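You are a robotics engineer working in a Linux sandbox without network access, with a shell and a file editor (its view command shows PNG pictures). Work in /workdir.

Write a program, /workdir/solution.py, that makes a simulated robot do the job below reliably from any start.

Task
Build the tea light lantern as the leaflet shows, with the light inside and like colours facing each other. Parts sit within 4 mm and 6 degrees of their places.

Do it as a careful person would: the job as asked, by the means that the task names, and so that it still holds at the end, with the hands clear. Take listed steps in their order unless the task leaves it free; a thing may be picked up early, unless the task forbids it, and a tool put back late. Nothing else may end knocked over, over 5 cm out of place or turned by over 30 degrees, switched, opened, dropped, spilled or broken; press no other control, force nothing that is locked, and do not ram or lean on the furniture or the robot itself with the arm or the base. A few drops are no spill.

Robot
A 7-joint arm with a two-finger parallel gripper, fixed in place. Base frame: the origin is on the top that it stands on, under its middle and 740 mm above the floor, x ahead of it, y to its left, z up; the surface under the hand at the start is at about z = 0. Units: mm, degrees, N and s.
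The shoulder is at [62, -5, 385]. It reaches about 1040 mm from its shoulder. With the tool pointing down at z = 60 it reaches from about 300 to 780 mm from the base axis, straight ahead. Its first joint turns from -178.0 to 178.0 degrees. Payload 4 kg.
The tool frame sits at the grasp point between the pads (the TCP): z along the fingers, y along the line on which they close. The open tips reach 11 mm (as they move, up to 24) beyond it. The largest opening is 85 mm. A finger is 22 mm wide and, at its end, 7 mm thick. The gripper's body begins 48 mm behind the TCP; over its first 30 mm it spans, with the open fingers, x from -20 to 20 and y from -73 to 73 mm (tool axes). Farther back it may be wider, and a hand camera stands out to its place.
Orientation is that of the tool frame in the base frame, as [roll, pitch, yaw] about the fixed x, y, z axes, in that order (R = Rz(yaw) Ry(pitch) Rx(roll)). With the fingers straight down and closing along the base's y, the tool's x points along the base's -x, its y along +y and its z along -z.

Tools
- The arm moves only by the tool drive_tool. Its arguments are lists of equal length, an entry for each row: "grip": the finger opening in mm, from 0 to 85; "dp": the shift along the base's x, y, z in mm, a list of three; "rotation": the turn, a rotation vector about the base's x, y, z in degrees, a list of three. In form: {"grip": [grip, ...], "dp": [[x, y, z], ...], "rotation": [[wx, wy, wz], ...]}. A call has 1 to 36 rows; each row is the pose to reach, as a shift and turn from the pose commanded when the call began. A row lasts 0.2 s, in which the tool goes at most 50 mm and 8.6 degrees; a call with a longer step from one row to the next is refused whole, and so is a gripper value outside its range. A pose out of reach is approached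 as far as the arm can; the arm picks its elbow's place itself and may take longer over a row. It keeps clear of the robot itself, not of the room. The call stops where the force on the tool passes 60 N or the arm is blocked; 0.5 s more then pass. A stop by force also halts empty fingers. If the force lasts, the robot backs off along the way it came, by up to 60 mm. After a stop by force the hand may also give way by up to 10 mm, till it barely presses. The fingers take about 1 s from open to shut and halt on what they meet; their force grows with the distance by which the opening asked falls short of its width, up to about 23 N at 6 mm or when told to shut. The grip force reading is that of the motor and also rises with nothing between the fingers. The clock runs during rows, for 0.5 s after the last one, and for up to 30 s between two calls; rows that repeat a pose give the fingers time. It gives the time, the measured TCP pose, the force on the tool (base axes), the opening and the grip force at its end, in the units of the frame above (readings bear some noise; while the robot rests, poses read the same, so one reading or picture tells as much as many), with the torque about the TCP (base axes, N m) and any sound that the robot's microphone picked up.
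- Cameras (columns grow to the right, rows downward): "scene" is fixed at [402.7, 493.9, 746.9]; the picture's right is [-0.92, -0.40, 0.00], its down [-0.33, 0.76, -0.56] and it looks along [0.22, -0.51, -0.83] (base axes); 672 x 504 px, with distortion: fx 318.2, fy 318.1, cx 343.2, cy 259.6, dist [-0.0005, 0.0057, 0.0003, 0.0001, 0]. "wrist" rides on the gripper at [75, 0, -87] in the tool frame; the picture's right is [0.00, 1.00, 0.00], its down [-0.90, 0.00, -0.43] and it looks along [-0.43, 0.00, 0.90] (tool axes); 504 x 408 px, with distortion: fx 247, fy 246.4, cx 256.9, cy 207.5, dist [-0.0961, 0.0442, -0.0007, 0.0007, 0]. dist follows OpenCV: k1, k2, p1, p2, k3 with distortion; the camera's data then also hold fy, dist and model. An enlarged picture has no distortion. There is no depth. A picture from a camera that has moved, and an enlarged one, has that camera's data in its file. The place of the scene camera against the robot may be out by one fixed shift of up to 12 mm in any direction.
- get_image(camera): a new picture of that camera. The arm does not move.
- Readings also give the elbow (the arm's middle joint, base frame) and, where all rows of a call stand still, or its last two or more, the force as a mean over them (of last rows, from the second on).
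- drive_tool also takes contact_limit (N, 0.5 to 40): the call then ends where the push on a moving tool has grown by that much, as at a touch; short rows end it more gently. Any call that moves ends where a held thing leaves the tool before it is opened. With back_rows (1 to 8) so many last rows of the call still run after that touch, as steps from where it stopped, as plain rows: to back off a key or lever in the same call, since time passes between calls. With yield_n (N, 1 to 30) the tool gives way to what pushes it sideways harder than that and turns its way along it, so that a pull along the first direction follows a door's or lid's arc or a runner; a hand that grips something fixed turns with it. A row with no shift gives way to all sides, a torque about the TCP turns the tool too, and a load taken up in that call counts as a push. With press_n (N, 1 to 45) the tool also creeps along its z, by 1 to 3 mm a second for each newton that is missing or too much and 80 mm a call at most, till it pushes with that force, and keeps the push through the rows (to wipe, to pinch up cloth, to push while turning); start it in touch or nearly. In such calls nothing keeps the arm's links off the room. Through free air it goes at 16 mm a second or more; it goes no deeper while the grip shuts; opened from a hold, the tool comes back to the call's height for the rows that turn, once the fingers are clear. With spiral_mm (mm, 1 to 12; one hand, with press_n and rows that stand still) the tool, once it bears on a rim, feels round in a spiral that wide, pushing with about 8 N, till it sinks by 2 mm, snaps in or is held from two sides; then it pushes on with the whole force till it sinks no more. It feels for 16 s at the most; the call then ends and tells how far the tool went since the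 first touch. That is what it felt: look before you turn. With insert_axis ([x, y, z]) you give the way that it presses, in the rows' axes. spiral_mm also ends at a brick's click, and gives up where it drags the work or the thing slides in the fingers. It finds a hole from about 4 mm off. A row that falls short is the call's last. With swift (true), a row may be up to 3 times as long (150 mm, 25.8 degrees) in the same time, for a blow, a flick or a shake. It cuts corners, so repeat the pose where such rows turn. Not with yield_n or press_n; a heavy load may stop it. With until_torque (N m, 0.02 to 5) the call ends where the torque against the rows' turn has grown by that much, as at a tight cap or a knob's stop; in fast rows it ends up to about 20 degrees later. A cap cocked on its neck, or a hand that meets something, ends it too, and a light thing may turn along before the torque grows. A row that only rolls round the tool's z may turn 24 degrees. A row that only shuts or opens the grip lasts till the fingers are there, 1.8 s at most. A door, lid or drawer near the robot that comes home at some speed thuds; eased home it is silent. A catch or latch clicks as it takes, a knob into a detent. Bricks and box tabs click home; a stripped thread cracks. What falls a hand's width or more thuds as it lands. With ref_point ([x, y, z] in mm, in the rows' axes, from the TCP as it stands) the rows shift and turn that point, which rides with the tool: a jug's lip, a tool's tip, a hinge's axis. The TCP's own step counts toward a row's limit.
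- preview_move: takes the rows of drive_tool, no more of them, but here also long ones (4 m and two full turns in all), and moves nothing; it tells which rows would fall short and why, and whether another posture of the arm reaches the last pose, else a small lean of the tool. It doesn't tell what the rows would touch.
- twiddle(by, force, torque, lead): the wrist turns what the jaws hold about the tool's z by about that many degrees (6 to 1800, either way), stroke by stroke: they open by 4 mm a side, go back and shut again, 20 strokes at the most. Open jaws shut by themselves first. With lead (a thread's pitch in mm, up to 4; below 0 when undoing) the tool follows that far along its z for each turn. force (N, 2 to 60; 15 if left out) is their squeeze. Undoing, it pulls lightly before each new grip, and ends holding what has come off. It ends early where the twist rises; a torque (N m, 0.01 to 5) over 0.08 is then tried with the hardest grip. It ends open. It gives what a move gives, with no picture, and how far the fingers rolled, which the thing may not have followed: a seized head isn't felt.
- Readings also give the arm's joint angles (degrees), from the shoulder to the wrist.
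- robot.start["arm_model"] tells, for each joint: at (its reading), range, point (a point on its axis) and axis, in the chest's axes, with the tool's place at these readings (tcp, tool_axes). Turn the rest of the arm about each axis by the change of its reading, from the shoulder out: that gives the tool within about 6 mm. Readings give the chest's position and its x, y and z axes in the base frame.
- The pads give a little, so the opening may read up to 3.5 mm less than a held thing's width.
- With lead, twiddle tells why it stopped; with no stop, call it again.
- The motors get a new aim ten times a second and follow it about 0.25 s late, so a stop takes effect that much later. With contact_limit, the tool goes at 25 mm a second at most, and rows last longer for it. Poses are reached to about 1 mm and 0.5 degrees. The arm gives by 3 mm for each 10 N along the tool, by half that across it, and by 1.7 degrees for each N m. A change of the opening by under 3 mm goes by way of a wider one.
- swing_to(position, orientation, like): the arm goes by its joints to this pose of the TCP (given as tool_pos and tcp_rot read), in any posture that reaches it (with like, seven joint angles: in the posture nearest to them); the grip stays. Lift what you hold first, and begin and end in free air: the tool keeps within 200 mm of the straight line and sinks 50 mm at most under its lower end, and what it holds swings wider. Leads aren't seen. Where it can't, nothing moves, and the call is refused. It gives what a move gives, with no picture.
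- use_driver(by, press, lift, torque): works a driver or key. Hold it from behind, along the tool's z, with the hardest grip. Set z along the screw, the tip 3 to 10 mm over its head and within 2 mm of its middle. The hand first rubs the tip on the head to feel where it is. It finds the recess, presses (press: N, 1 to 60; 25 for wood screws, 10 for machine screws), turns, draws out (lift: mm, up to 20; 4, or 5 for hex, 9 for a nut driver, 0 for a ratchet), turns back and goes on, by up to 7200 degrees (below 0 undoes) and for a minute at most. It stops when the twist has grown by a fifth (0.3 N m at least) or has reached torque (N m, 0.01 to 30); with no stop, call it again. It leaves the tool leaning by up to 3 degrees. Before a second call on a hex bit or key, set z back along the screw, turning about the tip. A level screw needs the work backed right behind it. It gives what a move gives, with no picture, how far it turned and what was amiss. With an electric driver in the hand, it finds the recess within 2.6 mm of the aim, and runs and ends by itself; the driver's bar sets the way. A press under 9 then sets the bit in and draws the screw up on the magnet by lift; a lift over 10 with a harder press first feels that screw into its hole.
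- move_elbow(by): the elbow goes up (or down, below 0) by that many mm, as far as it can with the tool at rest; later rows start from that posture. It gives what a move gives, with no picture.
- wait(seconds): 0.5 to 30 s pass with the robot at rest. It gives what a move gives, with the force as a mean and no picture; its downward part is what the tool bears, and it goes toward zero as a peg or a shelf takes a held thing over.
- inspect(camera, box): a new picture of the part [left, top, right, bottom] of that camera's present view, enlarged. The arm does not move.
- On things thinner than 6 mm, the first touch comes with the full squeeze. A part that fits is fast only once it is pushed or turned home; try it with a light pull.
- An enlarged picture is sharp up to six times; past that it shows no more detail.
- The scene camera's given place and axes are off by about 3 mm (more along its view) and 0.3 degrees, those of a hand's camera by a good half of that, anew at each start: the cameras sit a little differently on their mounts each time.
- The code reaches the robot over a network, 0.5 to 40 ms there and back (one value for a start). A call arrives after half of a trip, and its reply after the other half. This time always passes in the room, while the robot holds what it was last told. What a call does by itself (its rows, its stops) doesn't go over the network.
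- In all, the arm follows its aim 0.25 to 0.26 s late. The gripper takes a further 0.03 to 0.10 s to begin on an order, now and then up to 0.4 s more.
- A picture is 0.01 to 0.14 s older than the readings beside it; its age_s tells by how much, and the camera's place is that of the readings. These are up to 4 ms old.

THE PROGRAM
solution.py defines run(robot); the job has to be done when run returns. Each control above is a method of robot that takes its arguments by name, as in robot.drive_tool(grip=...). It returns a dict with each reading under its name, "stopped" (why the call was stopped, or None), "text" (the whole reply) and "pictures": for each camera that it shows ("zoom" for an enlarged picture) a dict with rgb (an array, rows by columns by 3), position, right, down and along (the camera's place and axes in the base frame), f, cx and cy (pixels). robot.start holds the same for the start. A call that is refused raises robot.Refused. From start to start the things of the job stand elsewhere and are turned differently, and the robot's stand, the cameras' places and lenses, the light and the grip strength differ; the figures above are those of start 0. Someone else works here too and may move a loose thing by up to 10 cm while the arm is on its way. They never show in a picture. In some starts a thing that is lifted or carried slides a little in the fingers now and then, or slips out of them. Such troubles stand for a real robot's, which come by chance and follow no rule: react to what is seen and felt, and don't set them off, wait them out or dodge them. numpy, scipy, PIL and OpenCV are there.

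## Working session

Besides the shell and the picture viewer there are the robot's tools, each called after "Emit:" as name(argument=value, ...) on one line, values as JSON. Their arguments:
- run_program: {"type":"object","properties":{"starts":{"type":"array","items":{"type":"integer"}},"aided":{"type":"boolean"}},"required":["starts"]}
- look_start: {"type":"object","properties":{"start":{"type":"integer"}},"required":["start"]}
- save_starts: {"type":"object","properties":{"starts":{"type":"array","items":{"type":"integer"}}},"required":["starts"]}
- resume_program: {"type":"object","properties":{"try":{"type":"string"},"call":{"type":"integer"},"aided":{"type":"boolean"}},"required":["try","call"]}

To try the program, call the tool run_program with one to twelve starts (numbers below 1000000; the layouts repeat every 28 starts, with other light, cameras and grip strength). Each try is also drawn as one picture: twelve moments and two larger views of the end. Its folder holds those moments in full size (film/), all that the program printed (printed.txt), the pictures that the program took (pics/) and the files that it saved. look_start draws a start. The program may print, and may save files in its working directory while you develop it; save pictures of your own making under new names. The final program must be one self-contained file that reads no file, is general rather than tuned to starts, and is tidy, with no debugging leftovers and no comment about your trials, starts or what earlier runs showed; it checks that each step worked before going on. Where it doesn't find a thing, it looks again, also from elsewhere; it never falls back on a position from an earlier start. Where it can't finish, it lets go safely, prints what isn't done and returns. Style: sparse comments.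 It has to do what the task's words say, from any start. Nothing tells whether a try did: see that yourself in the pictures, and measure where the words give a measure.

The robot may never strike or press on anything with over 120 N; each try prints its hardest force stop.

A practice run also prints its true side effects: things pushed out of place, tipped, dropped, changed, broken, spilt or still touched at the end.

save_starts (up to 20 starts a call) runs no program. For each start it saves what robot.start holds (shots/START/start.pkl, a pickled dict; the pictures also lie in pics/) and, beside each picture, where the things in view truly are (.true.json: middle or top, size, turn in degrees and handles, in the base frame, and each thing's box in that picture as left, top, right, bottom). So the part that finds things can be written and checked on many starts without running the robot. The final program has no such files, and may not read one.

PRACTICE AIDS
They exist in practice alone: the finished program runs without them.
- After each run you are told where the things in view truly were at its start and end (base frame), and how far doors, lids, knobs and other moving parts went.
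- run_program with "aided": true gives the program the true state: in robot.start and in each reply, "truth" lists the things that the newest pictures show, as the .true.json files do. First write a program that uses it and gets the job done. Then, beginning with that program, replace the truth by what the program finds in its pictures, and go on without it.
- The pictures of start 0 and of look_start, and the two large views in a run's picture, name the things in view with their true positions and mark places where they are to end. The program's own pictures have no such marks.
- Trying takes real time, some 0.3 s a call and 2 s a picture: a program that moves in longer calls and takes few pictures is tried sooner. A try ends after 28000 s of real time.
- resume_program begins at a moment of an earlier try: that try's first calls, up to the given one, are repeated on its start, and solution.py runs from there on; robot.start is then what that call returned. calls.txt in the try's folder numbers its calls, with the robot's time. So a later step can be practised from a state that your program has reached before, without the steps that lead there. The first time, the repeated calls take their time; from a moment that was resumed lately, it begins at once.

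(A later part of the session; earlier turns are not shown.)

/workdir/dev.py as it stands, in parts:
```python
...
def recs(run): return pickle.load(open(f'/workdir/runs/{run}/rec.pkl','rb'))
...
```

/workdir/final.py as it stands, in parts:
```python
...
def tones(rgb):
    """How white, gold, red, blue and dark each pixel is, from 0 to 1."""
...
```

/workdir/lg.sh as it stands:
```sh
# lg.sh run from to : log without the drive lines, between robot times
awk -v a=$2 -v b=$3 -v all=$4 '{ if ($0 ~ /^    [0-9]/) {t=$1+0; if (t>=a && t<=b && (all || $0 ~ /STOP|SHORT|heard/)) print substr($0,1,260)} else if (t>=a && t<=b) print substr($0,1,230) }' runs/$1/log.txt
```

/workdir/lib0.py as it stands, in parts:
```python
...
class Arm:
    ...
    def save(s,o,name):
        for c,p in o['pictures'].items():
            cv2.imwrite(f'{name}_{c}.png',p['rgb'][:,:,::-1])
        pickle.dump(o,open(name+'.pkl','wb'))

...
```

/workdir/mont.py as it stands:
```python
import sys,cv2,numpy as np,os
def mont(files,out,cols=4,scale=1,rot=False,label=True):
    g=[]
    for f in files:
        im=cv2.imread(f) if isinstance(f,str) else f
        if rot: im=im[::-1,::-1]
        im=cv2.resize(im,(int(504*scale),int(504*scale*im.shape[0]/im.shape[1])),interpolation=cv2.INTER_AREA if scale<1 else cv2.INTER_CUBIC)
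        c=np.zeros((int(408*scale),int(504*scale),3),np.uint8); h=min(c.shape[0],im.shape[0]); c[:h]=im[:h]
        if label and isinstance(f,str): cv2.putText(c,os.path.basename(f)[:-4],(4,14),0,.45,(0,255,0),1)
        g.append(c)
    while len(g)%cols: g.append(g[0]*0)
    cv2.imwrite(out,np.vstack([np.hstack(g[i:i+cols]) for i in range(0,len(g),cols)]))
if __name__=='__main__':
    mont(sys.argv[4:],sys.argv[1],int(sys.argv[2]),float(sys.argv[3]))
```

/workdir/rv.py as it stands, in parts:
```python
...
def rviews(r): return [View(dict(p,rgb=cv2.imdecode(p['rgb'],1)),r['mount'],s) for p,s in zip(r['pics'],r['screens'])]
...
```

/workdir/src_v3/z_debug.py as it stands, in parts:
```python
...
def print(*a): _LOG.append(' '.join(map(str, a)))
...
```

Emit:
run_program(starts=[1,4,6,10,16,19], aided=true)

```text
start 1: the program ran to its end; ended at 356 s after 198 calls; force stops 0; side effects: none; picture: runs/023_start1/film.png
truly, at the start (base frame, mm): battery tea light middle [764.0, 170.0, 27.0], turned -100.0 degrees; grooved lantern post middle [675.0, 215.0, 70.0], turned 0.0 degrees; grooved lantern post middle [728.0, 215.0, 70.0], turned 0.0 degrees; grooved lantern post middle [781.0, 215.0, 70.0], turned 0.0 degrees; grooved lantern post middle [834.0, 215.0, 70.0], turned 0.0 degrees; red window panel middle [425.0, 220.0, 58.0], turned -90.0 degrees; blue window panel middle [375.0, 220.0, 58.0], turned -90.0 degrees; red window panel middle [325.0, 220.0, 58.0], turned -90.0 degrees; blue window panel middle [275.0, 220.0, 58.0], turned -90.0 degrees; stepped lantern roof middle [365.0, 85.0, 33.0], turned -180.0 degrees; lantern leaflet middle [625.0, -112.0, 133.0], turned 178.0 degrees; marble lantern plinth middle [550.0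, 185.0, 23.0], turned -180.0 degrees; black project board middle [550.0, 160.0, 15.0], turned -180.0 degrees
truly, at the end (base frame, mm): battery tea light middle [441.0, 130.0, 21.0], turned -161.0 degrees; grooved lantern post middle [675.0, 215.0, 70.0], turned 0.0 degrees; grooved lantern post middle [728.0, 215.0, 70.0], turned 0.0 degrees; grooved lantern post middle [781.0, 215.0, 70.0], turned 0.0 degrees; grooved lantern post middle [834.0, 215.0, 70.0], turned 0.0 degrees; red window panel middle [425.0, 220.0, 58.0], turned -90.0 degrees; blue window panel middle [375.0, 220.0, 58.0], turned -90.0 degrees; red window panel middle [325.0, 220.0, 58.0], turned -90.0 degrees; blue window panel middle [275.0, 220.0, 58.0], turned -90.0 degrees; stepped lantern roof middle [365.0, 85.0, 33.0], turned -180.0 degrees; marble lantern plinth middle [550.0, 185.0, 23.0], turned -180.0 degrees; black project board middle [550.0, 160.0, 15.0], turned -180.0 degrees; lantern leaflet middle [625.0, -112.0, 133.0], turned 178.0 degrees
!!! dropped tea light at [-59. -57. 115.] 75.2 Stopped: the tea light was not found. Not in place: tea light, post, post, post, post, red panel, blue panel, red panel, blue panel, roof. FALSE: go carry/tea light put_back/ go go

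start 4: the program ran to its end; ended at 677 s after 440 calls; force stops 0; side effects: none; picture: runs/023_start4/film.png
truly, at the start (base frame, mm): battery tea light middle [767.0, 83.0, 27.0], turned 171.0 degrees; grooved lantern post middle [675.0, 215.0, 70.0], turned 0.0 degrees; grooved lantern post middle [728.0, 215.0, 70.0], turned 0.0 degrees; grooved lantern post middle [781.0, 215.0, 70.0], turned 0.0 degrees; grooved lantern post middle [834.0, 215.0, 70.0], turned 0.0 degrees; red window panel middle [425.0, 220.0, 58.0], turned -90.0 degrees; blue window panel middle [375.0, 220.0, 58.0], turned -90.0 degrees; red window panel middle [325.0, 220.0, 58.0], turned -90.0 degrees; blue window panel middle [275.0, 220.0, 58.0], turned -90.0 degrees; stepped lantern roof middle [365.0, 85.0, 33.0], turned -180.0 degrees; lantern leaflet middle [535.0, -108.0, 133.0], turned -180.0 degrees; marble lantern plinth middle [550.0, 185.0, 23.0], turned -180.0 degrees; black project board middle [550.0, 160.0, 15.0], turned -180.0 degrees
truly, at the end (base frame, mm): grooved lantern post middle [509.0, 227.0, 74.0], turned -89.0 degrees; grooved lantern post middle [592.0, 227.0, 74.0], turned 178.0 degrees; grooved lantern post middle [508.0, 143.0, 74.0], turned -1.0 degrees; grooved lantern post middle [592.0, 143.0, 74.0], turned 90.0 degrees; red window panel middle [551.0, 227.0, 82.0], turned 180.0 degrees; blue window panel middle [509.0, 185.0, 82.0], turned -90.0 degrees; stepped lantern roof middle [551.0, 186.0, 149.0], turned 180.0 degrees; marble lantern plinth middle [550.0, 185.0, 23.0], turned 180.0 degrees; black project board middle [550.0, 160.0, 15.0], turned -180.0 degrees; lantern leaflet middle [535.0, -108.0,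 133.0], turned -180.0 degrees
!!! dropped tea light at [ 62. -29. 113.] 70.3 !!! flipped [31.4, 19.8, 10.3, 81.8, 2.5, 65.1, -22.8] [24.9, 19.9, 0.5, 81.6, -173.0, -65.1, 153.5] 152.8 !!! dropped post at [-42.  42. 156.] 198.9 !!! dropped post at [113.  36. 155.] 370.7 !!! dropped roof at [-153.  -85.  231.] 606.3 The lantern is built. FALSE: go carry/tea light put_back/ seated/ go carry/post put_back/ seated/ go carry/roof put_back/ seated/

start 6: the program ran to its end; ended at 1178 s after 684 calls; force stops 0; side effects: none; picture: runs/023_start6/film.png
truly, at the start (base frame, mm): battery tea light middle [700.0, 276.0, 27.0], turned 78.0 degrees; grooved lantern post middle [675.0, 215.0, 70.0], turned 0.0 degrees; grooved lantern post middle [728.0, 215.0, 70.0], turned 0.0 degrees; grooved lantern post middle [781.0, 215.0, 70.0], turned 0.0 degrees; grooved lantern post middle [834.0, 215.0, 70.0], turned 0.0 degrees; red window panel middle [425.0, 220.0, 58.0], turned -90.0 degrees; blue window panel middle [375.0, 220.0, 58.0], turned -90.0 degrees; red window panel middle [325.0, 220.0, 58.0], turned -90.0 degrees; blue window panel middle [275.0, 220.0, 58.0], turned -90.0 degrees; stepped lantern roof middle [406.0, 74.0, 33.0], turned -95.0 degrees; marble lantern plinth middle [550.0, 185.0, 23.0], turned -180.0 degrees; black project board middle [550.0, 160.0, 15.0], turned -180.0 degrees
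truly, at the end (base frame, mm): battery tea light middle [551.0, 185.0, 51.0], turned -12.0 degrees; grooved lantern post middle [509.0, 227.0, 74.0], turned -90.0 degrees; grooved lantern post middle [593.0, 227.0, 74.0], turned -180.0 degrees; grooved lantern post middle [509.0, 143.0, 74.0], turned -1.0 degrees; grooved lantern post middle [592.0, 143.0, 74.0], turned 90.0 degrees; red window panel middle [551.0, 143.0, 82.0], turned 179.0 degrees; blue window panel middle [509.0, 186.0, 82.0], turned -90.0 degrees; red window panel middle [550.0, 227.0, 82.0], turned 179.0 degrees; blue window panel middle [593.0, 184.0, 82.0], turned -90.0 degrees; stepped lantern roof middle [394.0, 129.0, 31.0], turned -98.0 degrees; marble lantern plinth middle [551.0, 185.0, 23.0], turned 180.0 degrees; black project board middle [550.0, 160.0, 15.0], turned 180.0 degrees; lantern leaflet middle [413.0, -117.0, 133.0], turned 180.0 degrees
!!! dropped tea light at [ 19.  10. 174.] 74.0 !!! flipped [21.1, 26.9, -1.1, 68.3, 2.4, 80.8, -22.4] [15.6, 27.4, -10.6, 68.2, -173.1, -80.9, 153.9] 166.5 !!! dropped post at [197.  22. 272.] 243.7 !!! dropped post at [ 66.  41. 156.] 440.8 !!! dropped roof at [-28. -22. 231.] 893.4 Stopped: the roof was not found. Not in place: roof. FALSE: go carry/tea light put_back/ seated/ go carry/post put_back/ seated/ seated/ go carry/post put_back/ seated/ seated/ seated/ go carry/roof put_back/

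start 10: the program ran to its end; ended at 810 s after 470 calls; force stops 0; side effects: none; picture: runs/023_start10/film.png
truly, at the start (base frame, mm): battery tea light middle [463.0, 86.0, 27.0], turned 88.0 degrees; grooved lantern post middle [675.0, 215.0, 70.0], turned 0.0 degrees; grooved lantern post middle [728.0, 215.0, 70.0], turned 0.0 degrees; grooved lantern post middle [781.0, 215.0, 70.0], turned 0.0 degrees; grooved lantern post middle [834.0, 215.0, 70.0], turned 0.0 degrees; red window panel middle [425.0, 220.0, 58.0], turned -90.0 degrees; blue window panel middle [375.0, 220.0, 58.0], turned -90.0 degrees; red window panel middle [325.0, 220.0, 58.0], turned -90.0 degrees; blue window panel middle [275.0, 220.0, 58.0], turned -90.0 degrees; stepped lantern roof middle [365.0, 85.0, 33.0], turned -180.0 degrees
truly, at the end (base frame, mm): battery tea light middle [494.0, 69.0, 21.0], turned -86.0 degrees; grooved lantern post middle [675.0, 215.0, 70.0], turned 0.0 degrees; grooved lantern post middle [728.0, 215.0, 70.0], turned 0.0 degrees; grooved lantern post middle [781.0, 215.0, 70.0], turned 0.0 degrees; grooved lantern post middle [834.0, 215.0, 70.0], turned 0.0 degrees; red window panel middle [425.0, 220.0, 58.0], turned -90.0 degrees; blue window panel middle [375.0, 220.0, 58.0], turned -90.0 degrees; red window panel middle [325.0, 220.0, 58.0], turned -90.0 degrees; blue window panel middle [275.0, 220.0, 58.0], turned -90.0 degrees; stepped lantern roof middle [365.0, 85.0, 33.0], turned 180.0 degrees; lantern leaflet middle [552.0, -93.0, 133.0], turned -180.0 degrees; marble lantern plinth middle [550.0, 185.0, 23.0], turned 180.0 degrees; black project board middle [550.0, 160.0, 15.0], turned 180.0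 degrees
!!! dropped tea light at [-43. -50. 113.] 59.5 Stopped: the fingers did not get round the tea light. Not in place: tea light, post, post, post, post, red panel, blue panel, red panel, blue panel, roof. FALSE: go carry/tea light put_back/ seated/

start 16: the program ran to its end; ended at 718 s after 417 calls; force stops 0; side effects: none; picture: runs/023_start16/film.png
truly, at the start (base frame, mm): battery tea light middle [734.0, 106.0, 27.0], turned -14.0 degrees; grooved lantern post middle [675.0, 165.0, 70.0], turned 0.0 degrees; grooved lantern post middle [728.0, 165.0, 70.0], turned 0.0 degrees; grooved lantern post middle [781.0, 165.0, 70.0], turned 0.0 degrees; grooved lantern post middle [834.0, 165.0, 70.0], turned 0.0 degrees; red window panel middle [425.0, 170.0, 58.0], turned -90.0 degrees; blue window panel middle [375.0, 170.0, 58.0], turned -90.0 degrees; red window panel middle [325.0, 170.0, 58.0], turned -90.0 degrees; blue window panel middle [275.0, 170.0, 58.0], turned -90.0 degrees; stepped lantern roof middle [334.0, 35.0, 33.0], turned 128.0 degrees; lantern leaflet middle [553.0, -163.0, 133.0], turned -179.0 degrees; marble lantern plinth middle [550.0, 135.0, 23.0], turned -180.0 degrees; black project board middle [550.0, 110.0, 15.0], turned -180.0 degrees
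truly, at the end (base frame, mm): grooved lantern post middle [508.0, 178.0, 74.0], turned -90.0 degrees; grooved lantern post middle [592.0, 177.0, 74.0], turned -180.0 degrees; grooved lantern post middle [508.0, 94.0, 74.0], turned 0.0 degrees; red window panel middle [550.0, 178.0, 82.0], turned 179.0 degrees; blue window panel middle [508.0, 137.0, 82.0], turned -89.0 degrees; stepped lantern roof middle [550.0, 136.0, 149.0], turned 180.0 degrees; marble lantern plinth middle [550.0, 136.0, 23.0], turned -180.0 degrees; black project board middle [550.0, 110.0, 15.0], turned 180.0 degrees; lantern leaflet middle [553.0, -163.0, 133.0], turned -179.0 degrees
!!! dropped tea light at [  0.   1. 115.] 73.4 !!! flipped [28.2, 28.3, 31.7, 69.7, -14.5, 85.7, -83.0] [28.3, 28.3, 31.8, 69.8, 165.2, -85.6, 97.1] 116.7 !!! dropped post at [ 94.  -6. 272.] 196.4 !!! dropped roof at [-61. -27. 231.] 654.4 The lantern is built. FALSE: go carry/tea light put_back/ go carry/post put_back/ seated/ seated/ go carry/roof put_back/ seated/

start 19: the program ran to its end; ended at 869 s after 537 calls; force stops 0; side effects: none; picture: runs/023_start19/film.png
truly, at the start (base frame, mm): battery tea light middle [641.0, 236.0, 27.0], turned -177.0 degrees; grooved lantern post middle [675.0, 165.0, 70.0], turned 0.0 degrees; grooved lantern post middle [728.0, 165.0, 70.0], turned 0.0 degrees; grooved lantern post middle [781.0, 165.0, 70.0], turned 0.0 degrees; grooved lantern post middle [834.0, 165.0, 70.0], turned 0.0 degrees; red window panel middle [425.0, 170.0, 58.0], turned -90.0 degrees; blue window panel middle [375.0, 170.0, 58.0], turned -90.0 degrees; red window panel middle [325.0, 170.0, 58.0], turned -90.0 degrees; blue window panel middle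 [275.0, 170.0, 58.0], turned -90.0 degrees; stepped lantern roof middle [325.0, 38.0, 33.0], turned 102.0 degrees; lantern leaflet middle [571.0, -151.0, 133.0], turned -179.0 degrees; marble lantern plinth middle [550.0, 135.0, 23.0], turned -180.0 degrees; black project board middle [550.0, 110.0, 15.0], turned -180.0 degrees
truly, at the end (base frame, mm): grooved lantern post middle [508.0, 177.0, 74.0], turned -90.0 degrees; grooved lantern post middle [592.0, 177.0, 74.0], turned -180.0 degrees; grooved lantern post middle [508.0, 93.0, 74.0], turned 0.0 degrees; grooved lantern post middle [592.0, 93.0, 74.0], turned 89.0 degrees; red window panel middle [549.0, 176.0, 82.0], turned -180.0 degrees; blue window panel middle [508.0, 135.0, 82.0], turned -90.0 degrees; stepped lantern roof middle [550.0, 135.0, 149.0], turned 90.0 degrees; marble lantern plinth middle [550.0, 135.0, 23.0], turned 180.0 degrees; black project board middle [550.0, 110.0, 15.0], turned 180.0 degrees; lantern leaflet middle [571.0, -151.0, 133.0], turned -179.0 degrees
!!! dropped tea light at [ 92. 102. 114.] 67.8 !!! flipped [18.2, 32.1, 6.0, 60.3, -3.0, 93.4, 2.2] [23.9, 32.5, 17.1, 60.5, 171.3, -93.9, -173.9] 157.2 !!! dropped post at [163.  12. 272.] 239.7 !!! dropped roof at [-244.  -93.  152.] 788.1 The lantern is built. FALSE: go carry/tea light put_back/ seated/ go carry/post put_back/ seated/ seated/ take/blue panel take/blue panel descend/ take/roof go carry/roof put_back/ seated/
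```

```bash
cd /workdir; for r in 023_start1 023_start10; do echo == $r; sh lg.sh $r 55 400 | grep -v plinth | sed 's/moved \[[^]]*\]//' | cut -c1-170 | head -48; done; echo; sh lg.sh 023_start6 890 1200 | grep -v plinth | sed 's/moved \[[^]]*\]//' | cut -c1-170 | head -30; cat rv.py rv2.py
```

```text
== 023_start1
  @5 61.5 tea light see<descend q 0.84 [763.57 169.6   27.52] K [214. -15.  27.] yaw 0.0 tilt 0.2  ERR [-0.43 -0.4   0.52] -100.0 0
# take tea light 63.1 call 38
  @6 67.1 tea light gauge<take q 0.80 [763.2  169.66  72.4 ] K [213. -15.  72.] yaw 0.1 tilt 0.1  ERR [-0.8  -0.34  0.4 ] -100.0 0
# carry 67.1 call 41
!!! dropped tea light at [-59. -57. 115.] 75.2
# FALSE go
# FALSE carry/tea light
# put_back 75.2 call 45
# FALSE put_back/
# seated tea light 77.8 call 47
# search tea light 77.8 call 47
  @7 89.4 tea light skin72 q 0.00 [488.88 127.29  89.  ] K [-61. -58.  89.] yaw 0.0 tilt 0.0  ERR [47.88 -2.71 68.  ] -161.0 133
  @8 99.5 tea light skin120 q 0.00 [488.92 127.35  19.  ] K [-61. -58.  19.] yaw 0.0 tilt 0.0  ERR [47.92 -2.65 -2.  ] -161.0 133
  @9 107.6 tea light see<<genexpr> q 0.48 [447.5  127.38  32.99] K [-102.  -58.   33.] yaw -0.0 tilt 11.3  ERR [ 6.5  -2.62 11.99] -161.0 133
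  @10 107.6 tea light see<<genexpr> q 0.18 [437.91 -13.18  22.56] K [-112. -198.   22.] yaw -0.0 tilt 15.3  ERR [  -3.09 -143.18    1.56] -161.0 133
  @11 107.6 tea light see<<genexpr> q 0.00 [207.92  14.35  23.  ] K [-342. -171.   23.] yaw 0.0 tilt 0.0  ERR [-233.08 -115.65    2.  ] -161.0 133
  @12 123.7 tea light skin120 q 0.00 [550.03 185.01  19.25] K [ 0.  0. 19.] yaw 0.0 tilt 0.0  ERR [109.03  55.01  -1.75] -161.0 133
  @13 123.7 tea light variant q 0.38 [549.53 185.26  36.63] K [-1.  0. 36.] yaw -45.1 tilt 5.8  ERR [108.53  55.26  15.63] -161.0 133
  @14 135.4 tea light see<<genexpr> q 0.46 [446.05 127.65  31.05] K [-104.  -57.   31.] yaw -0.0 tilt 3.0  ERR [ 5.05 -2.35 10.05] -161.0 133
  @15 135.4 tea light see<<genexpr> q 0.23 [438.46 -12.28  23.12] K [-111. -197.   23.] yaw 0.0 tilt 14.3  ERR [  -2.54 -142.28    2.12] -161.0 133
  @16 135.4 tea light see<<genexpr> q 0.00 [203.03  15.01  23.  ] K [-347. -170.   23.] yaw 0.0 tilt 0.0  ERR [-237.97 -114.99    2.  ] -161.0 133
  @17 149.5 tea light skin120 q 0.00 [449.03 120.01  23.  ] K [-101.  -65.   23.] yaw 0.0 tilt 0.0  ERR [ 8.03 -9.99  2.  ] -161.0 133
  @18 157.2 tea light see<<genexpr> q 0.50 [447.82 130.64  30.61] K [-102.  -54.   30.] yaw -0.0 tilt 2.8  ERR [6.82 0.64 9.61] -161.0 133
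  @19 157.2 tea light see<<genexpr> q 0.00 [201.03  13.01  23.  ] K [-349. -172.   23.] yaw 0.0 tilt 0.0  ERR [-239.97 -116.99    2.  ] -161.0 133
  @20 157.2 tea light see<<genexpr> q 0.20 [436.36 -13.83  23.68] K [-113. -199.   23.] yaw 0.0 tilt 11.8  ERR [  -4.64 -143.83    2.68] -161.0 133
# FALSE go
# FALSE go
  @21 184.9 tea light skin120 q 0.30 [794.42 209.29   1.79] K [244.  25.   2.] yaw 7.8 tilt 63.5  ERR [353.42  79.29 -19.21] -161.0 133
  @22 195.4 tea light skin72 q 0.00 [794.42 209.29  20.79] K [244.  25.  21.] yaw 0.0 tilt 0.0  ERR [353.42  79.29  -0.21] -161.0 133
  @23 199.4 tea light see<<genexpr> q 0.05 [495.17 -12.19  23.86] K [ -55. -197.   24.] yaw 0.0 tilt 11.4  ERR [  54.17 -142.19    2.86] -161.0 133
  @24 199.4 tea light see<<genexpr> q 0.29 [524.58 -25.27  26.99] K [ -25. -210.   27.] yaw 0.0 tilt 27.5  ERR [  83.58 -155.27    5.99] -161.0 133
  @25 199.4 tea light see<<genexpr> q 0.48 [1261.59  247.04   24.57] K [711.  63.  24.] yaw -0.0 tilt 33.4  ERR [820.59 117.04   3.57] -161.0 133
  @26 213.6 tea light skin120 q 0.00 [300.03 185.29  19.25] K [-250.    0.   19.] yaw 0.0 tilt 0.0  ERR [-140.97   55.29   -1.75] -161.0 133
  @27 220.8 tea light see<<genexpr> q 0.22 [451.16 129.33  30.44] K [-99. -56.  30.] yaw -0.0 tilt 13.6  ERR [10.16 -0.67  9.44] -161.0 133
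  @28 220.8 tea light see<<genexpr> q 0.35 [440.79 -19.86  35.08] K [-109. -205.   35.] yaw 0.0 tilt 13.8  ERR [  -0.21 -149.86   14.08] -161.0 133
  @29 220.8 tea light see<<genexpr> q 0.00 [196.03  15.29  23.  ] K [-354. -170.   23.] yaw 0.0 tilt 0.0  ERR [-244.97 -114.71    2.  ] -161.0 133
  @30 233.7 tea light skin120 q 0.00 [550.28 405.01  19.25] K [  0. 220.  19.] yaw 0.0 tilt 0.0  ERR [109.28 275.01  -1.75] -161.0 133
  @31 240.3 tea light see<<genexpr> q 0.56 [444.87 124.55  26.97] K [-105.  -61.   27.] yaw 0.0 tilt 21.1  ERR [ 3.87 -5.45  5.97] -161.0 133
  @32 240.3 tea light see<<genexpr> q 0.40 [446.7  -15.11  29.32] K [-103. -200.   29.] yaw -0.0 tilt 18.8  ERR [   5.7  -145.11    8.32] -161.0 133
  @33 240.3 tea light see<<genexpr> q 0.33 [541.58 -18.63  23.98] K [  -8. -204.   24.] yaw 0.0 tilt 33.7  ERR [ 100.58 -148.63    2.98] -161.0 133
  @34 255.9 tea light skin120 q 0.30 [428.46 133.16  87.62] K [-122.  -52.   87.] yaw 88.3 tilt 48.5  ERR [-12.54   3.16  66.62] -161.0 133
  @35 266.5 tea light skin72 q 0.00 [428.46 133.16 106.62] K [-122.  -52.  106.] yaw 0.0 tilt 0.0  ERR [-12.54   3.16  85.62] -161.0 133
  @36 270.1 tea light see<<genexpr> q 0.54 [451.97 131.23  39.91] K [-98. -54.  40.] yaw 0.0 tilt 13.6  ERR [10.97  1.23 18.91] -161.0 133
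  @37 270.1 tea light see<<genexpr> q 0.29 [445.52 -24.79  28.56] K [-104. -210.   28.] yaw -0.0 tilt 4.0  ERR [   4.52 -154.79    7.56] -161.0 133
  @38 270.1 tea light see<<genexpr> q 0.00 [202.93  12.01  23.  ] K [-347. -173.   23.] yaw 0.0 tilt 0.0  ERR [-238.07 -117.99    2.  ] -161.0 133
  @39 283.1 tea light skin72 q 0.00 [675.07 214.87  88.75] K [125.  30.  88.] yaw 0.0 tilt 0.0  ERR [234.07  84.87  67.75] -161.0 133
  @40 293.3 tea light skin72 q 0.00 [728.07 214.81  88.75] K [178.  30.  88.] yaw 0.0 tilt 0.0  ERR [287.07  84.81  67.75] -161.0 133
  @41 303.8 tea light skin72 q 0.00 [781.07 214.75  88.75] K [231.  30.  88.] yaw 0.0 tilt 0.0  ERR [340.07  84.75  67.75] -161.0 133
== 023_start10
  @6 55.3 tea light gauge<take q 0.93 [462.36  85.56  72.95] K [ -87. -100.   73.] yaw 0.0 tilt 0.4  ERR [0.36 0.56 0.95] 88.0 0
# carry 55.3 call 40
!!! dropped tea light at [-43. -50. 113.] 59.5
# FALSE go
# FALSE carry/tea light
# put_back 59.5 call 43
# FALSE put_back/
# seated tea light 62.2 call 45
# search tea light 62.2 call 45
  @7 75.3 tea light skin72 q 0.00 [528.42 158.77  89.  ] K [-21. -26.  89.] yaw 0.0 tilt 0.0  ERR [34.42 89.77 68.  ] -86.0 133
  @8 75.3 tea light variant q 0.42 [549.53 185.36  35.57] K [-0.  0. 35.] yaw 0.0 tilt 3.4  ERR [ 55.53 116.36  14.57] -86.0 133
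  @9 89.9 tea light skin120 q 0.40 [434.57 260.24  23.54] K [-115.   75.   23.] yaw 125.7 tilt 88.2  ERR [-59.43 191.24   2.54] -86.0 133
  @10 103.9 tea light skin72 q 0.40 [483.86 222.66   8.45] K [-66.  38.   8.] yaw -40.7 tilt 114.6  ERR [-10.14 153.66 -12.55] -86.0 133
  @11 103.9 tea light variant q 0.38 [433.64 265.44  20.03] K [-116.   80.   20.] yaw 166.0 tilt 80.4  ERR [-60.36 196.44  -0.97] -86.0 133
  @12 111.7 tea light see<<genexpr> q 0.58 [495.76  73.56  31.72] K [ -54. -112.   31.] yaw -0.0 tilt 15.7  ERR [ 1.76  4.56 10.72] -86.0 133
  @13 111.7 tea light see<<genexpr> q 0.27 [654.18  -7.46  29.83] K [ 104. -193.   29.] yaw 0.0 tilt 4.1  ERR [160.18 -76.46   8.83] -86.0 133
  @14 111.7 tea light see<<genexpr> q 0.36 [453.27 -13.26  25.69] K [ -97. -198.   25.] yaw 0.0 tilt 20.1  ERR [-40.73 -82.26   4.69] -86.0 133
  @15 124.7 tea light skin120 q 0.40 [434.76 242.68  22.64] K [-115.   58.   22.] yaw -85.6 tilt 73.4  ERR [-59.24 173.68   1.64] -86.0 133
  @16 138.4 tea light skin72 q 0.10 [483.64 222.6    8.97] K [-66.  38.   9.] yaw -169.8 tilt 116.1  ERR [-10.36 153.6  -12.03] -86.0 133
  @17 138.4 tea light variant q 0.36 [484.7  222.57  15.01] K [-65.  37.  15.] yaw -149.7 tilt 120.5  ERR [ -9.3  153.57  -5.99] -86.0 133
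  @18 143.9 tea light see<<genexpr> q 0.64 [495.    71.99  29.59] K [ -55. -113.   29.] yaw 0.0 tilt 13.7  ERR [1.   2.99 8.59] -86.0 133
# FALSE seated/
# PLAN 3 std [ 0.  0. 29.] lean 14>0 goal [ 0.  0. 51.] [0. 0. 1.] entry 6
  @20 149.3 tea light see<approach q 0.50 [498.21  77.04  34.92] K [ -52. -108.   35.] yaw 0.7 tilt 21.3  ERR [ 4.21  8.04 13.92] -86.0 133
# search tea light 149.3 call 94
  @21 163.3 tea light skin72 q 0.40 [464.44  48.87 182.54] K [ -85. -136.  182.] yaw 50.0 tilt 76.2  ERR [-29.56 -20.13 161.54] -86.0 133
  @22 175.5 tea light skin72 q 0.00 [464.44  48.87 201.54] K [ -85. -136.  201.] yaw 0.0 tilt 0.0  ERR [-29.56 -20.13 180.54] -86.0 133
  @23 188.5 tea light skin120 q 0.40 [445.02  44.52 202.31] K [-105. -141.  202.] yaw -175.0 tilt 91.9  ERR [-48.98 -24.48 181.31] -86.0 133
  @24 199.5 tea light skin72 q 0.00 [445.02  44.52 221.31] K [-105. -141.  221.] yaw 0.0 tilt 0.0  ERR [-48.98 -24.48 200.31] -86.0 133
  @25 203.3 tea light see<<genexpr> q 0.60 [493.4   79.8   46.54] K [ -56. -105.   46.] yaw 0.0 tilt 8.5  ERR [-0.6  10.8  25.54] -86.0 133
  @26 203.3 tea light see<<genexpr> q 0.33 [368.34 -14.74  24.52] K [-182. -200.   24.] yaw -0.0 tilt 2.7  ERR [-125.66  -83.74    3.52] -86.0 133
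  @27 203.3 tea light see<<genexpr> q 0.26 [743.52 -11.73  25.96] K [ 194. -197.   26.] yaw 0.0 tilt 9.5  ERR [249.52 -80.73   4.96] -86.0 133
  @28 218.3 tea light skin120 q 0.40 [434.26 263.16  23.22] K [-115.   78.   23.] yaw -55.3 tilt 89.4  ERR [-59.74 194.16   2.22] -86.0 133
  @29 233.9 tea light skin72 q 0.10 [435.25 248.28  28.07] K [-114.   63.   28.] yaw 60.0 tilt 123.6  ERR [-58.75 179.28   7.07] -86.0 133
  @30 233.9 tea light variant q 0.37 [437.4  246.77  34.02] K [-112.   62.   34.] yaw 46.1 tilt 123.1  ERR [-56.6  177.77  13.02] -86.0 133
  @31 238.9 tea light see<<genexpr> q 0.63 [495.25  72.6   30.15] K [ -55. -112.   30.] yaw 0.0 tilt 13.4  ERR [1.25 3.6  9.15] -86.0 133
# PLAN 3 std [ 0.  0. 29.] lean 13>0 goal [ 0.  0. 51.] [0. 0. 1.] entry 6
  @33 244.5 tea light see<approach q 0.48 [497.52  76.63  36.81] K [ -52. -108.   36.] yaw 0.5 tilt 21.5  ERR [ 3.52  7.63 15.81] -86.0 133
# search tea light 244.5 call 153
  @34 258.4 tea light skin72 q 0.40 [446.38  50.81 182.61] K [-103. -134.  182.] yaw 69.3 tilt 95.5  ERR [-47.62 -18.19 161.61] -86.0 133
  @35 270.3 tea light skin72 q 0.00 [446.38  50.81 201.61] K [-103. -134.  201.] yaw 0.0 tilt 0.0  ERR [-47.62 -18.19 180.61] -86.0 133
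  @36 283.8 tea light skin120 q 0.40 [445.61  45.8  202.14] K [-104. -139.  202.] yaw 150.6 tilt 104.0  ERR [-48.39 -23.2  181.14] -86.0 133
  @37 294.8 tea light skin72 q 0.10 [409.06 111.74 134.95] K [-141.  -73.  135.] yaw 172.5 tilt 25.2  ERR [-84.94  42.74 113.95] -86.0 133
  @38 294.8 tea light variant q 0.24 [405.77 104.36 151.22] K [-144.  -81.  151.] yaw 44.0 tilt 143.0  ERR [-88.23  35.36 130.22] -86.0 133
  @39 298.8 tea light see<<genexpr> q 0.61 [493.63  79.49  46.5 ] K [ -56. -106.   46.] yaw 0.0 tilt 8.4  ERR [-0.37 10.49 25.5 ] -86.0 133
# PLAN 2 std [ 0.  0. 29.] lean 8>0 goal [ 0.  0. 51.] [0. 0. 1.] entry 6
  @41 306.5 tea light see<approach q 0.54 [499.    78.1   43.83] K [ -51. -107.   43.] yaw -0.8 tilt 12.6  ERR [ 5.    9.1  22.83] -86.0 133
# search tea light 306.5 call 188

!!! dropped roof at [-28. -22. 231.] 893.4
# FALSE go
# FALSE carry/roof
# put_back 893.4 call 542
# FALSE put_back/
# seated roof 896.8 call 544
# search roof 896.8 call 544
  @158 910.0 roof skin72 q 0.00 [549.63 183.4   95.  ] K [-1. -1. 95.] yaw 0.0 tilt 0.0  ERR [155.63  54.4   64.  ] -98.0 145
  @159 910.0 roof variant q 0.31 [548.49 186.08 149.34] K [ -2.   1. 149.] yaw 90.0 tilt 4.9  ERR [154.49  57.08 118.34] -98.0 145
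  @160 925.2 roof skin200 q 0.00 [549.9  183.38  25.  ] K [-0. -1. 25.] yaw 0.0 tilt 0.0  ERR [155.9   54.38  -6.  ] -98.0 145
  @161 925.2 roof variant q 0.40 [549.49 184.2  142.84] K [ -1.  -1. 143.] yaw -0.6 tilt 6.8  ERR [155.49  55.2  111.84] -98.0 145
  @162 938.1 roof see<<genexpr> q 0.17 [357.35 114.97  32.85] K [-193.  -70.   33.] yaw 36.2 tilt 0.4  ERR [-36.65 -14.03   1.85] -98.0 145
  @163 938.1 roof see<<genexpr> q 0.18 [407.71 125.76  32.96] K [-142.  -59.   33.] yaw 81.4 tilt 1.9  ERR [13.71 -3.24  1.96] -98.0 145
  @164 938.1 roof see<<genexpr> q 0.03 [225.47  55.31  32.69] K [-325. -129.   32.] yaw 37.8 tilt 0.4  ERR [-168.53  -73.69    1.69] -98.0 145
  @165 953.2 roof skin200 q 0.00 [550.19 184.84  25.24] K [ 0.  0. 25.] yaw 0.0 tilt 0.0  ERR [156.19  55.84  -5.76] -98.0 145
  @166 953.2 roof variant q 0.37 [550.37 184.33 142.57] K [  0.  -1. 142.] yaw 89.4 tilt 9.9  ERR [156.37  55.33 111.57] -98.0 145
  @167 963.6 roof see<<genexpr> q 0.23 [375.07 107.52  32.02] K [-175.  -77.   32.] yaw 81.7 tilt 2.4  ERR [-18.93 -21.48   1.02] -98.0 145
  @168 963.6 roof see<<genexpr> q 0.17 [346.33 122.    32.84] K [-204.  -63.   33.] yaw 38.3 tilt 1.2  ERR [-47.67  -7.     1.84] -98.0 145
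  @169 963.6 roof see<<genexpr> q 0.29 [407.99 104.57  31.81] K [-142.  -80.   32.] yaw 89.9 tilt 0.4  ERR [ 13.99 -24.43   0.81] -98.0 145
  @170 981.1 roof skin200 q 0.00 [386.19 113.84  33.  ] K [-164.  -71.   33.] yaw 0.0 tilt 0.0  ERR [ -7.81 -15.16   2.  ] -98.0 145
  @171 990.5 roof see<<genexpr> q 0.31 [554.38  20.42  32.33] K [   4. -164.   32.] yaw -0.0 tilt 0.2  ERR [ 160.38 -108.58    1.33] -98.0 145
  @172 990.5 roof see<<genexpr> q 0.20 [378.39 115.41  32.99] K [-172.  -69.   33.] yaw 88.2 tilt 0.8  ERR [-15.61 -13.59   1.99] -98.0 145
  @173 990.5 roof see<<genexpr> q 0.26 [524.85  12.61  33.38] K [ -25. -172.   33.] yaw 0.0 tilt 0.7  ERR [ 130.85 -116.39    2.38] -98.0 145
  @174 1004.7 roof skin200 q 0.00 [422.19 107.84  33.  ] K [-128.  -77.   33.] yaw 0.0 tilt 0.0  ERR [ 28.19 -21.16   2.  ] -98.0 145
  @175 1015.2 roof see<<genexpr> q 0.19 [373.77 112.12  32.15] K [-176.  -73.   32.] yaw 82.1 tilt 1.0  ERR [-20.23 -16.88   1.15] -98.0 145
  @176 1015.2 roof see<<genexpr> q 0.04 [215.18  47.71  33.01] K [-335. -137.   33.] yaw 38.1 tilt 0.3  ERR [-178.82  -81.29    2.01] -98.0 145
  @177 1015.2 roof see<<genexpr> q 0.15 [257.53  12.3   33.09] K [-293. -173.   33.] yaw -0.0 tilt 0.5  ERR [-136.47 -116.7     2.09] -98.0 145
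  @178 1028.8 roof skin200 q 0.00 [800.19 184.87  25.24] K [250.  -0.  25.] yaw 0.0 tilt 0.0  ERR [406.19  55.87  -5.76] -98.0 145
  @179 1037.5 roof see<<genexpr> q 0.00 [913.76  43.03  32.87] K [ 364. -142.   33.] yaw 0.0 tilt 0.2  ERR [519.76 -85.97   1.87] -98.0 145
  @180 1037.5 roof see<<genexpr> q 0.00 [907.57 183.84  32.77] K [357.  -1.  33.] yaw -0.0 tilt 0.3  ERR [513.57  54.84   1.77] -98.0 145
# rv.py run k k k ... : overlays of recorded fits
from dev import *
SH={'plinth':PLINTH,'tea light':LIGHT,'post':POST,'roof':ROOF,'red':PANELS[RED],'blue':PANELS[BLUE]}
def rviews(r): return [View(dict(p,rgb=cv2.imdecode(p['rgb'],1)),r['mount'],s) for p,s in zip(r['pics'],r['screens'])]
if __name__=='__main__':
    R=recs(sys.argv[1]); ims=[]
    for k in map(int,sys.argv[2:]):
        r=R[k]
        for v in rviews(r): ims.append(overlay(v,SH[r['name']],r['T'],1,r.get('others',()),'%d %s %.2f'%(k,r['tag'],r['q'])))
    mont(ims,'v/a.png',3,1 if len(ims)<7 else .8)
# rv2.py run:k run:k ... overlays from several runs
from rv import *
ims=[]
for a in sys.argv[1:]:
    run,k=a.split(':'); r=recs(run)[int(k)]
    for v in rviews(r): ims.append(overlay(v,SH[r['name']],r['T'],1,r.get('others',()),'%s %s %.2f'%(k,r['tag'],r['q'])))
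mont(ims,'v/a.png',3,.9 if len(ims)<7 else .7)
```

```bash
cd /workdir; python rv2.py 023_start1:8 023_start10:20 023_start6:170 023_start10:18 023_start6:162
```

```text
(no output)
```

View /workdir/v/a.png

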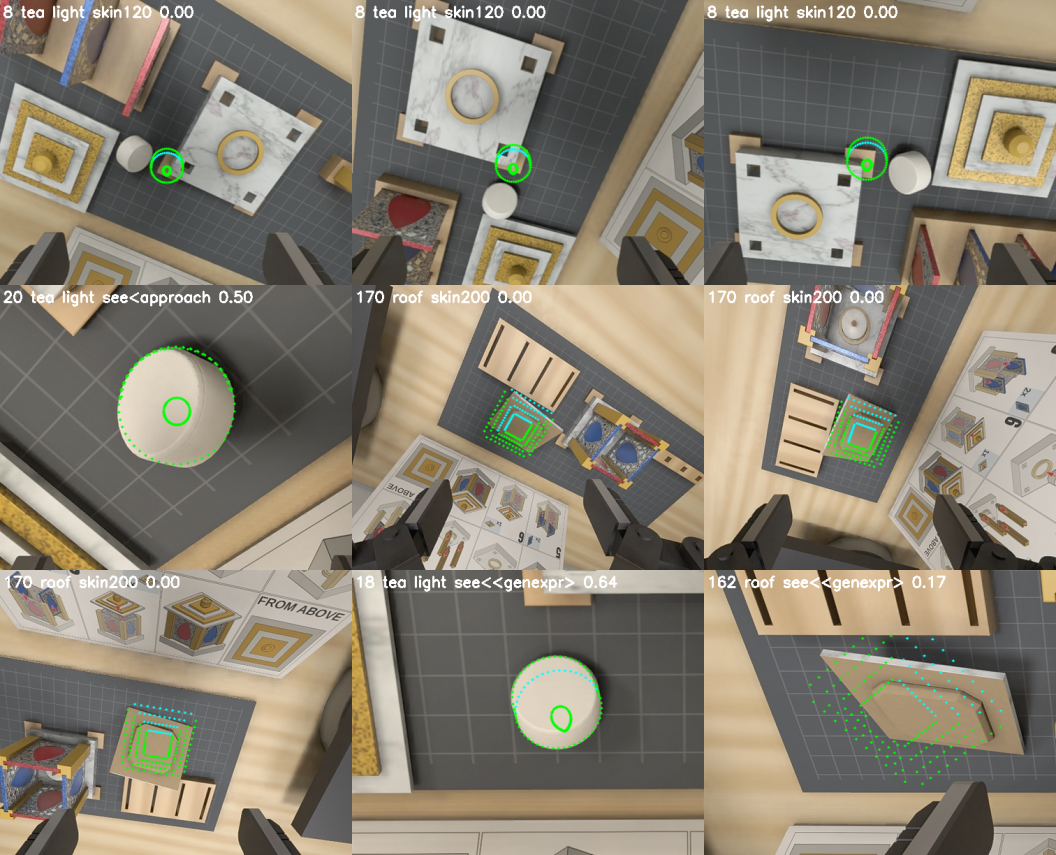

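```bash
cd /workdir; cat dev.py; python - <<'E'
import sys; sys.path.insert(0,'/workdir')
from rv import *
R=recs('023_start6')
ims=[]
for k in (162,167,168,172):
    v=rviews(R[k])[0]; ims.append(v.lens['rgb'])
    c=v.lens['rgb'].reshape(-1,3)
print(R[162]['truth'])
v=rviews(R[162])[0]
print(v.rgb[200,300], v.tones[200,300], v.tones[380,100])
from PIL import Image
Image.fromarray(np.vstack([np.hstack(ims[:2]),np.hstack(ims[2:])])).save('v/a.png')
E
```

```text
import pickle,sys,time,os,glob
for f in ('a_base','b_arm','b_shapes','c_vision','d_find'):
    if os.path.exists(f'/workdir/src/{f}.py'): exec(compile(open(f'/workdir/src/{f}.py').read(),f'src/{f}.py','exec'))
from mont import mont
np.set_printoptions(precision=2,suppress=True,linewidth=220)
def recs(run): return pickle.load(open(f'/workdir/runs/{run}/rec.pkl','rb'))
def hand(r): return [(r['T'],b) for b in finger_boxes(r['gap'])+[(-20,10,-45,45,-90,-52)]]
def overlay(view,shape,T,k=2,others=(),text='',crop=False):
    im=cv2.resize(view.lens['rgb'][:,:,::-1],None,fx=k,fy=k,interpolation=cv2.INTER_CUBIC)
    im=(255*(im/255.)**.7).astype(np.uint8)
    rows,out,ol=view.edges(shape,T,others)
    uv=(view.project(apply(T,rows[:,:3]))+.5)*k-.5
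    for p,o in zip(uv,ol): cv2.circle(im,tuple((p*16).astype(int)),20,(0,255,0) if o else (255,255,0),-1,cv2.LINE_AA,4)
    cv2.putText(im,text,(4,24),0,.7,(255,255,255),2)
    return im
def d6(A,B):
    D=inv(A)@B; return np.r_[D[:3,3],rotvec(D)]
def calib(R):
    V=[View(r['pic'],screens=hand(r)) for r in R if r['tag']=='plinth']; K=R[0]['K']
    sig=np.array([5,5,1.5,.15,.15,2, 2,2,2,.3,.3,.3])
    d,e,f=refine(V,PLINTH,K,K,sig,np.zeros(12),reaches=(4,3,2,1,.5,.3,.3))
    return V,K@nudge(d[:6]),d[6:],e,f
{'name': 'stepped lantern roof', 'centre': [394.0, 129.0, 31.0], 'size': [116.0, 116.0, 50.0], 'yaw': -98.0, 'tilt': 145, 'foot_top_z': [-22.0, 85.0]}
[142.51 116.68  81.59] [0.18 0.28 0.   0.   0.04] [0.18 0.29 0.   0.   0.01]
```

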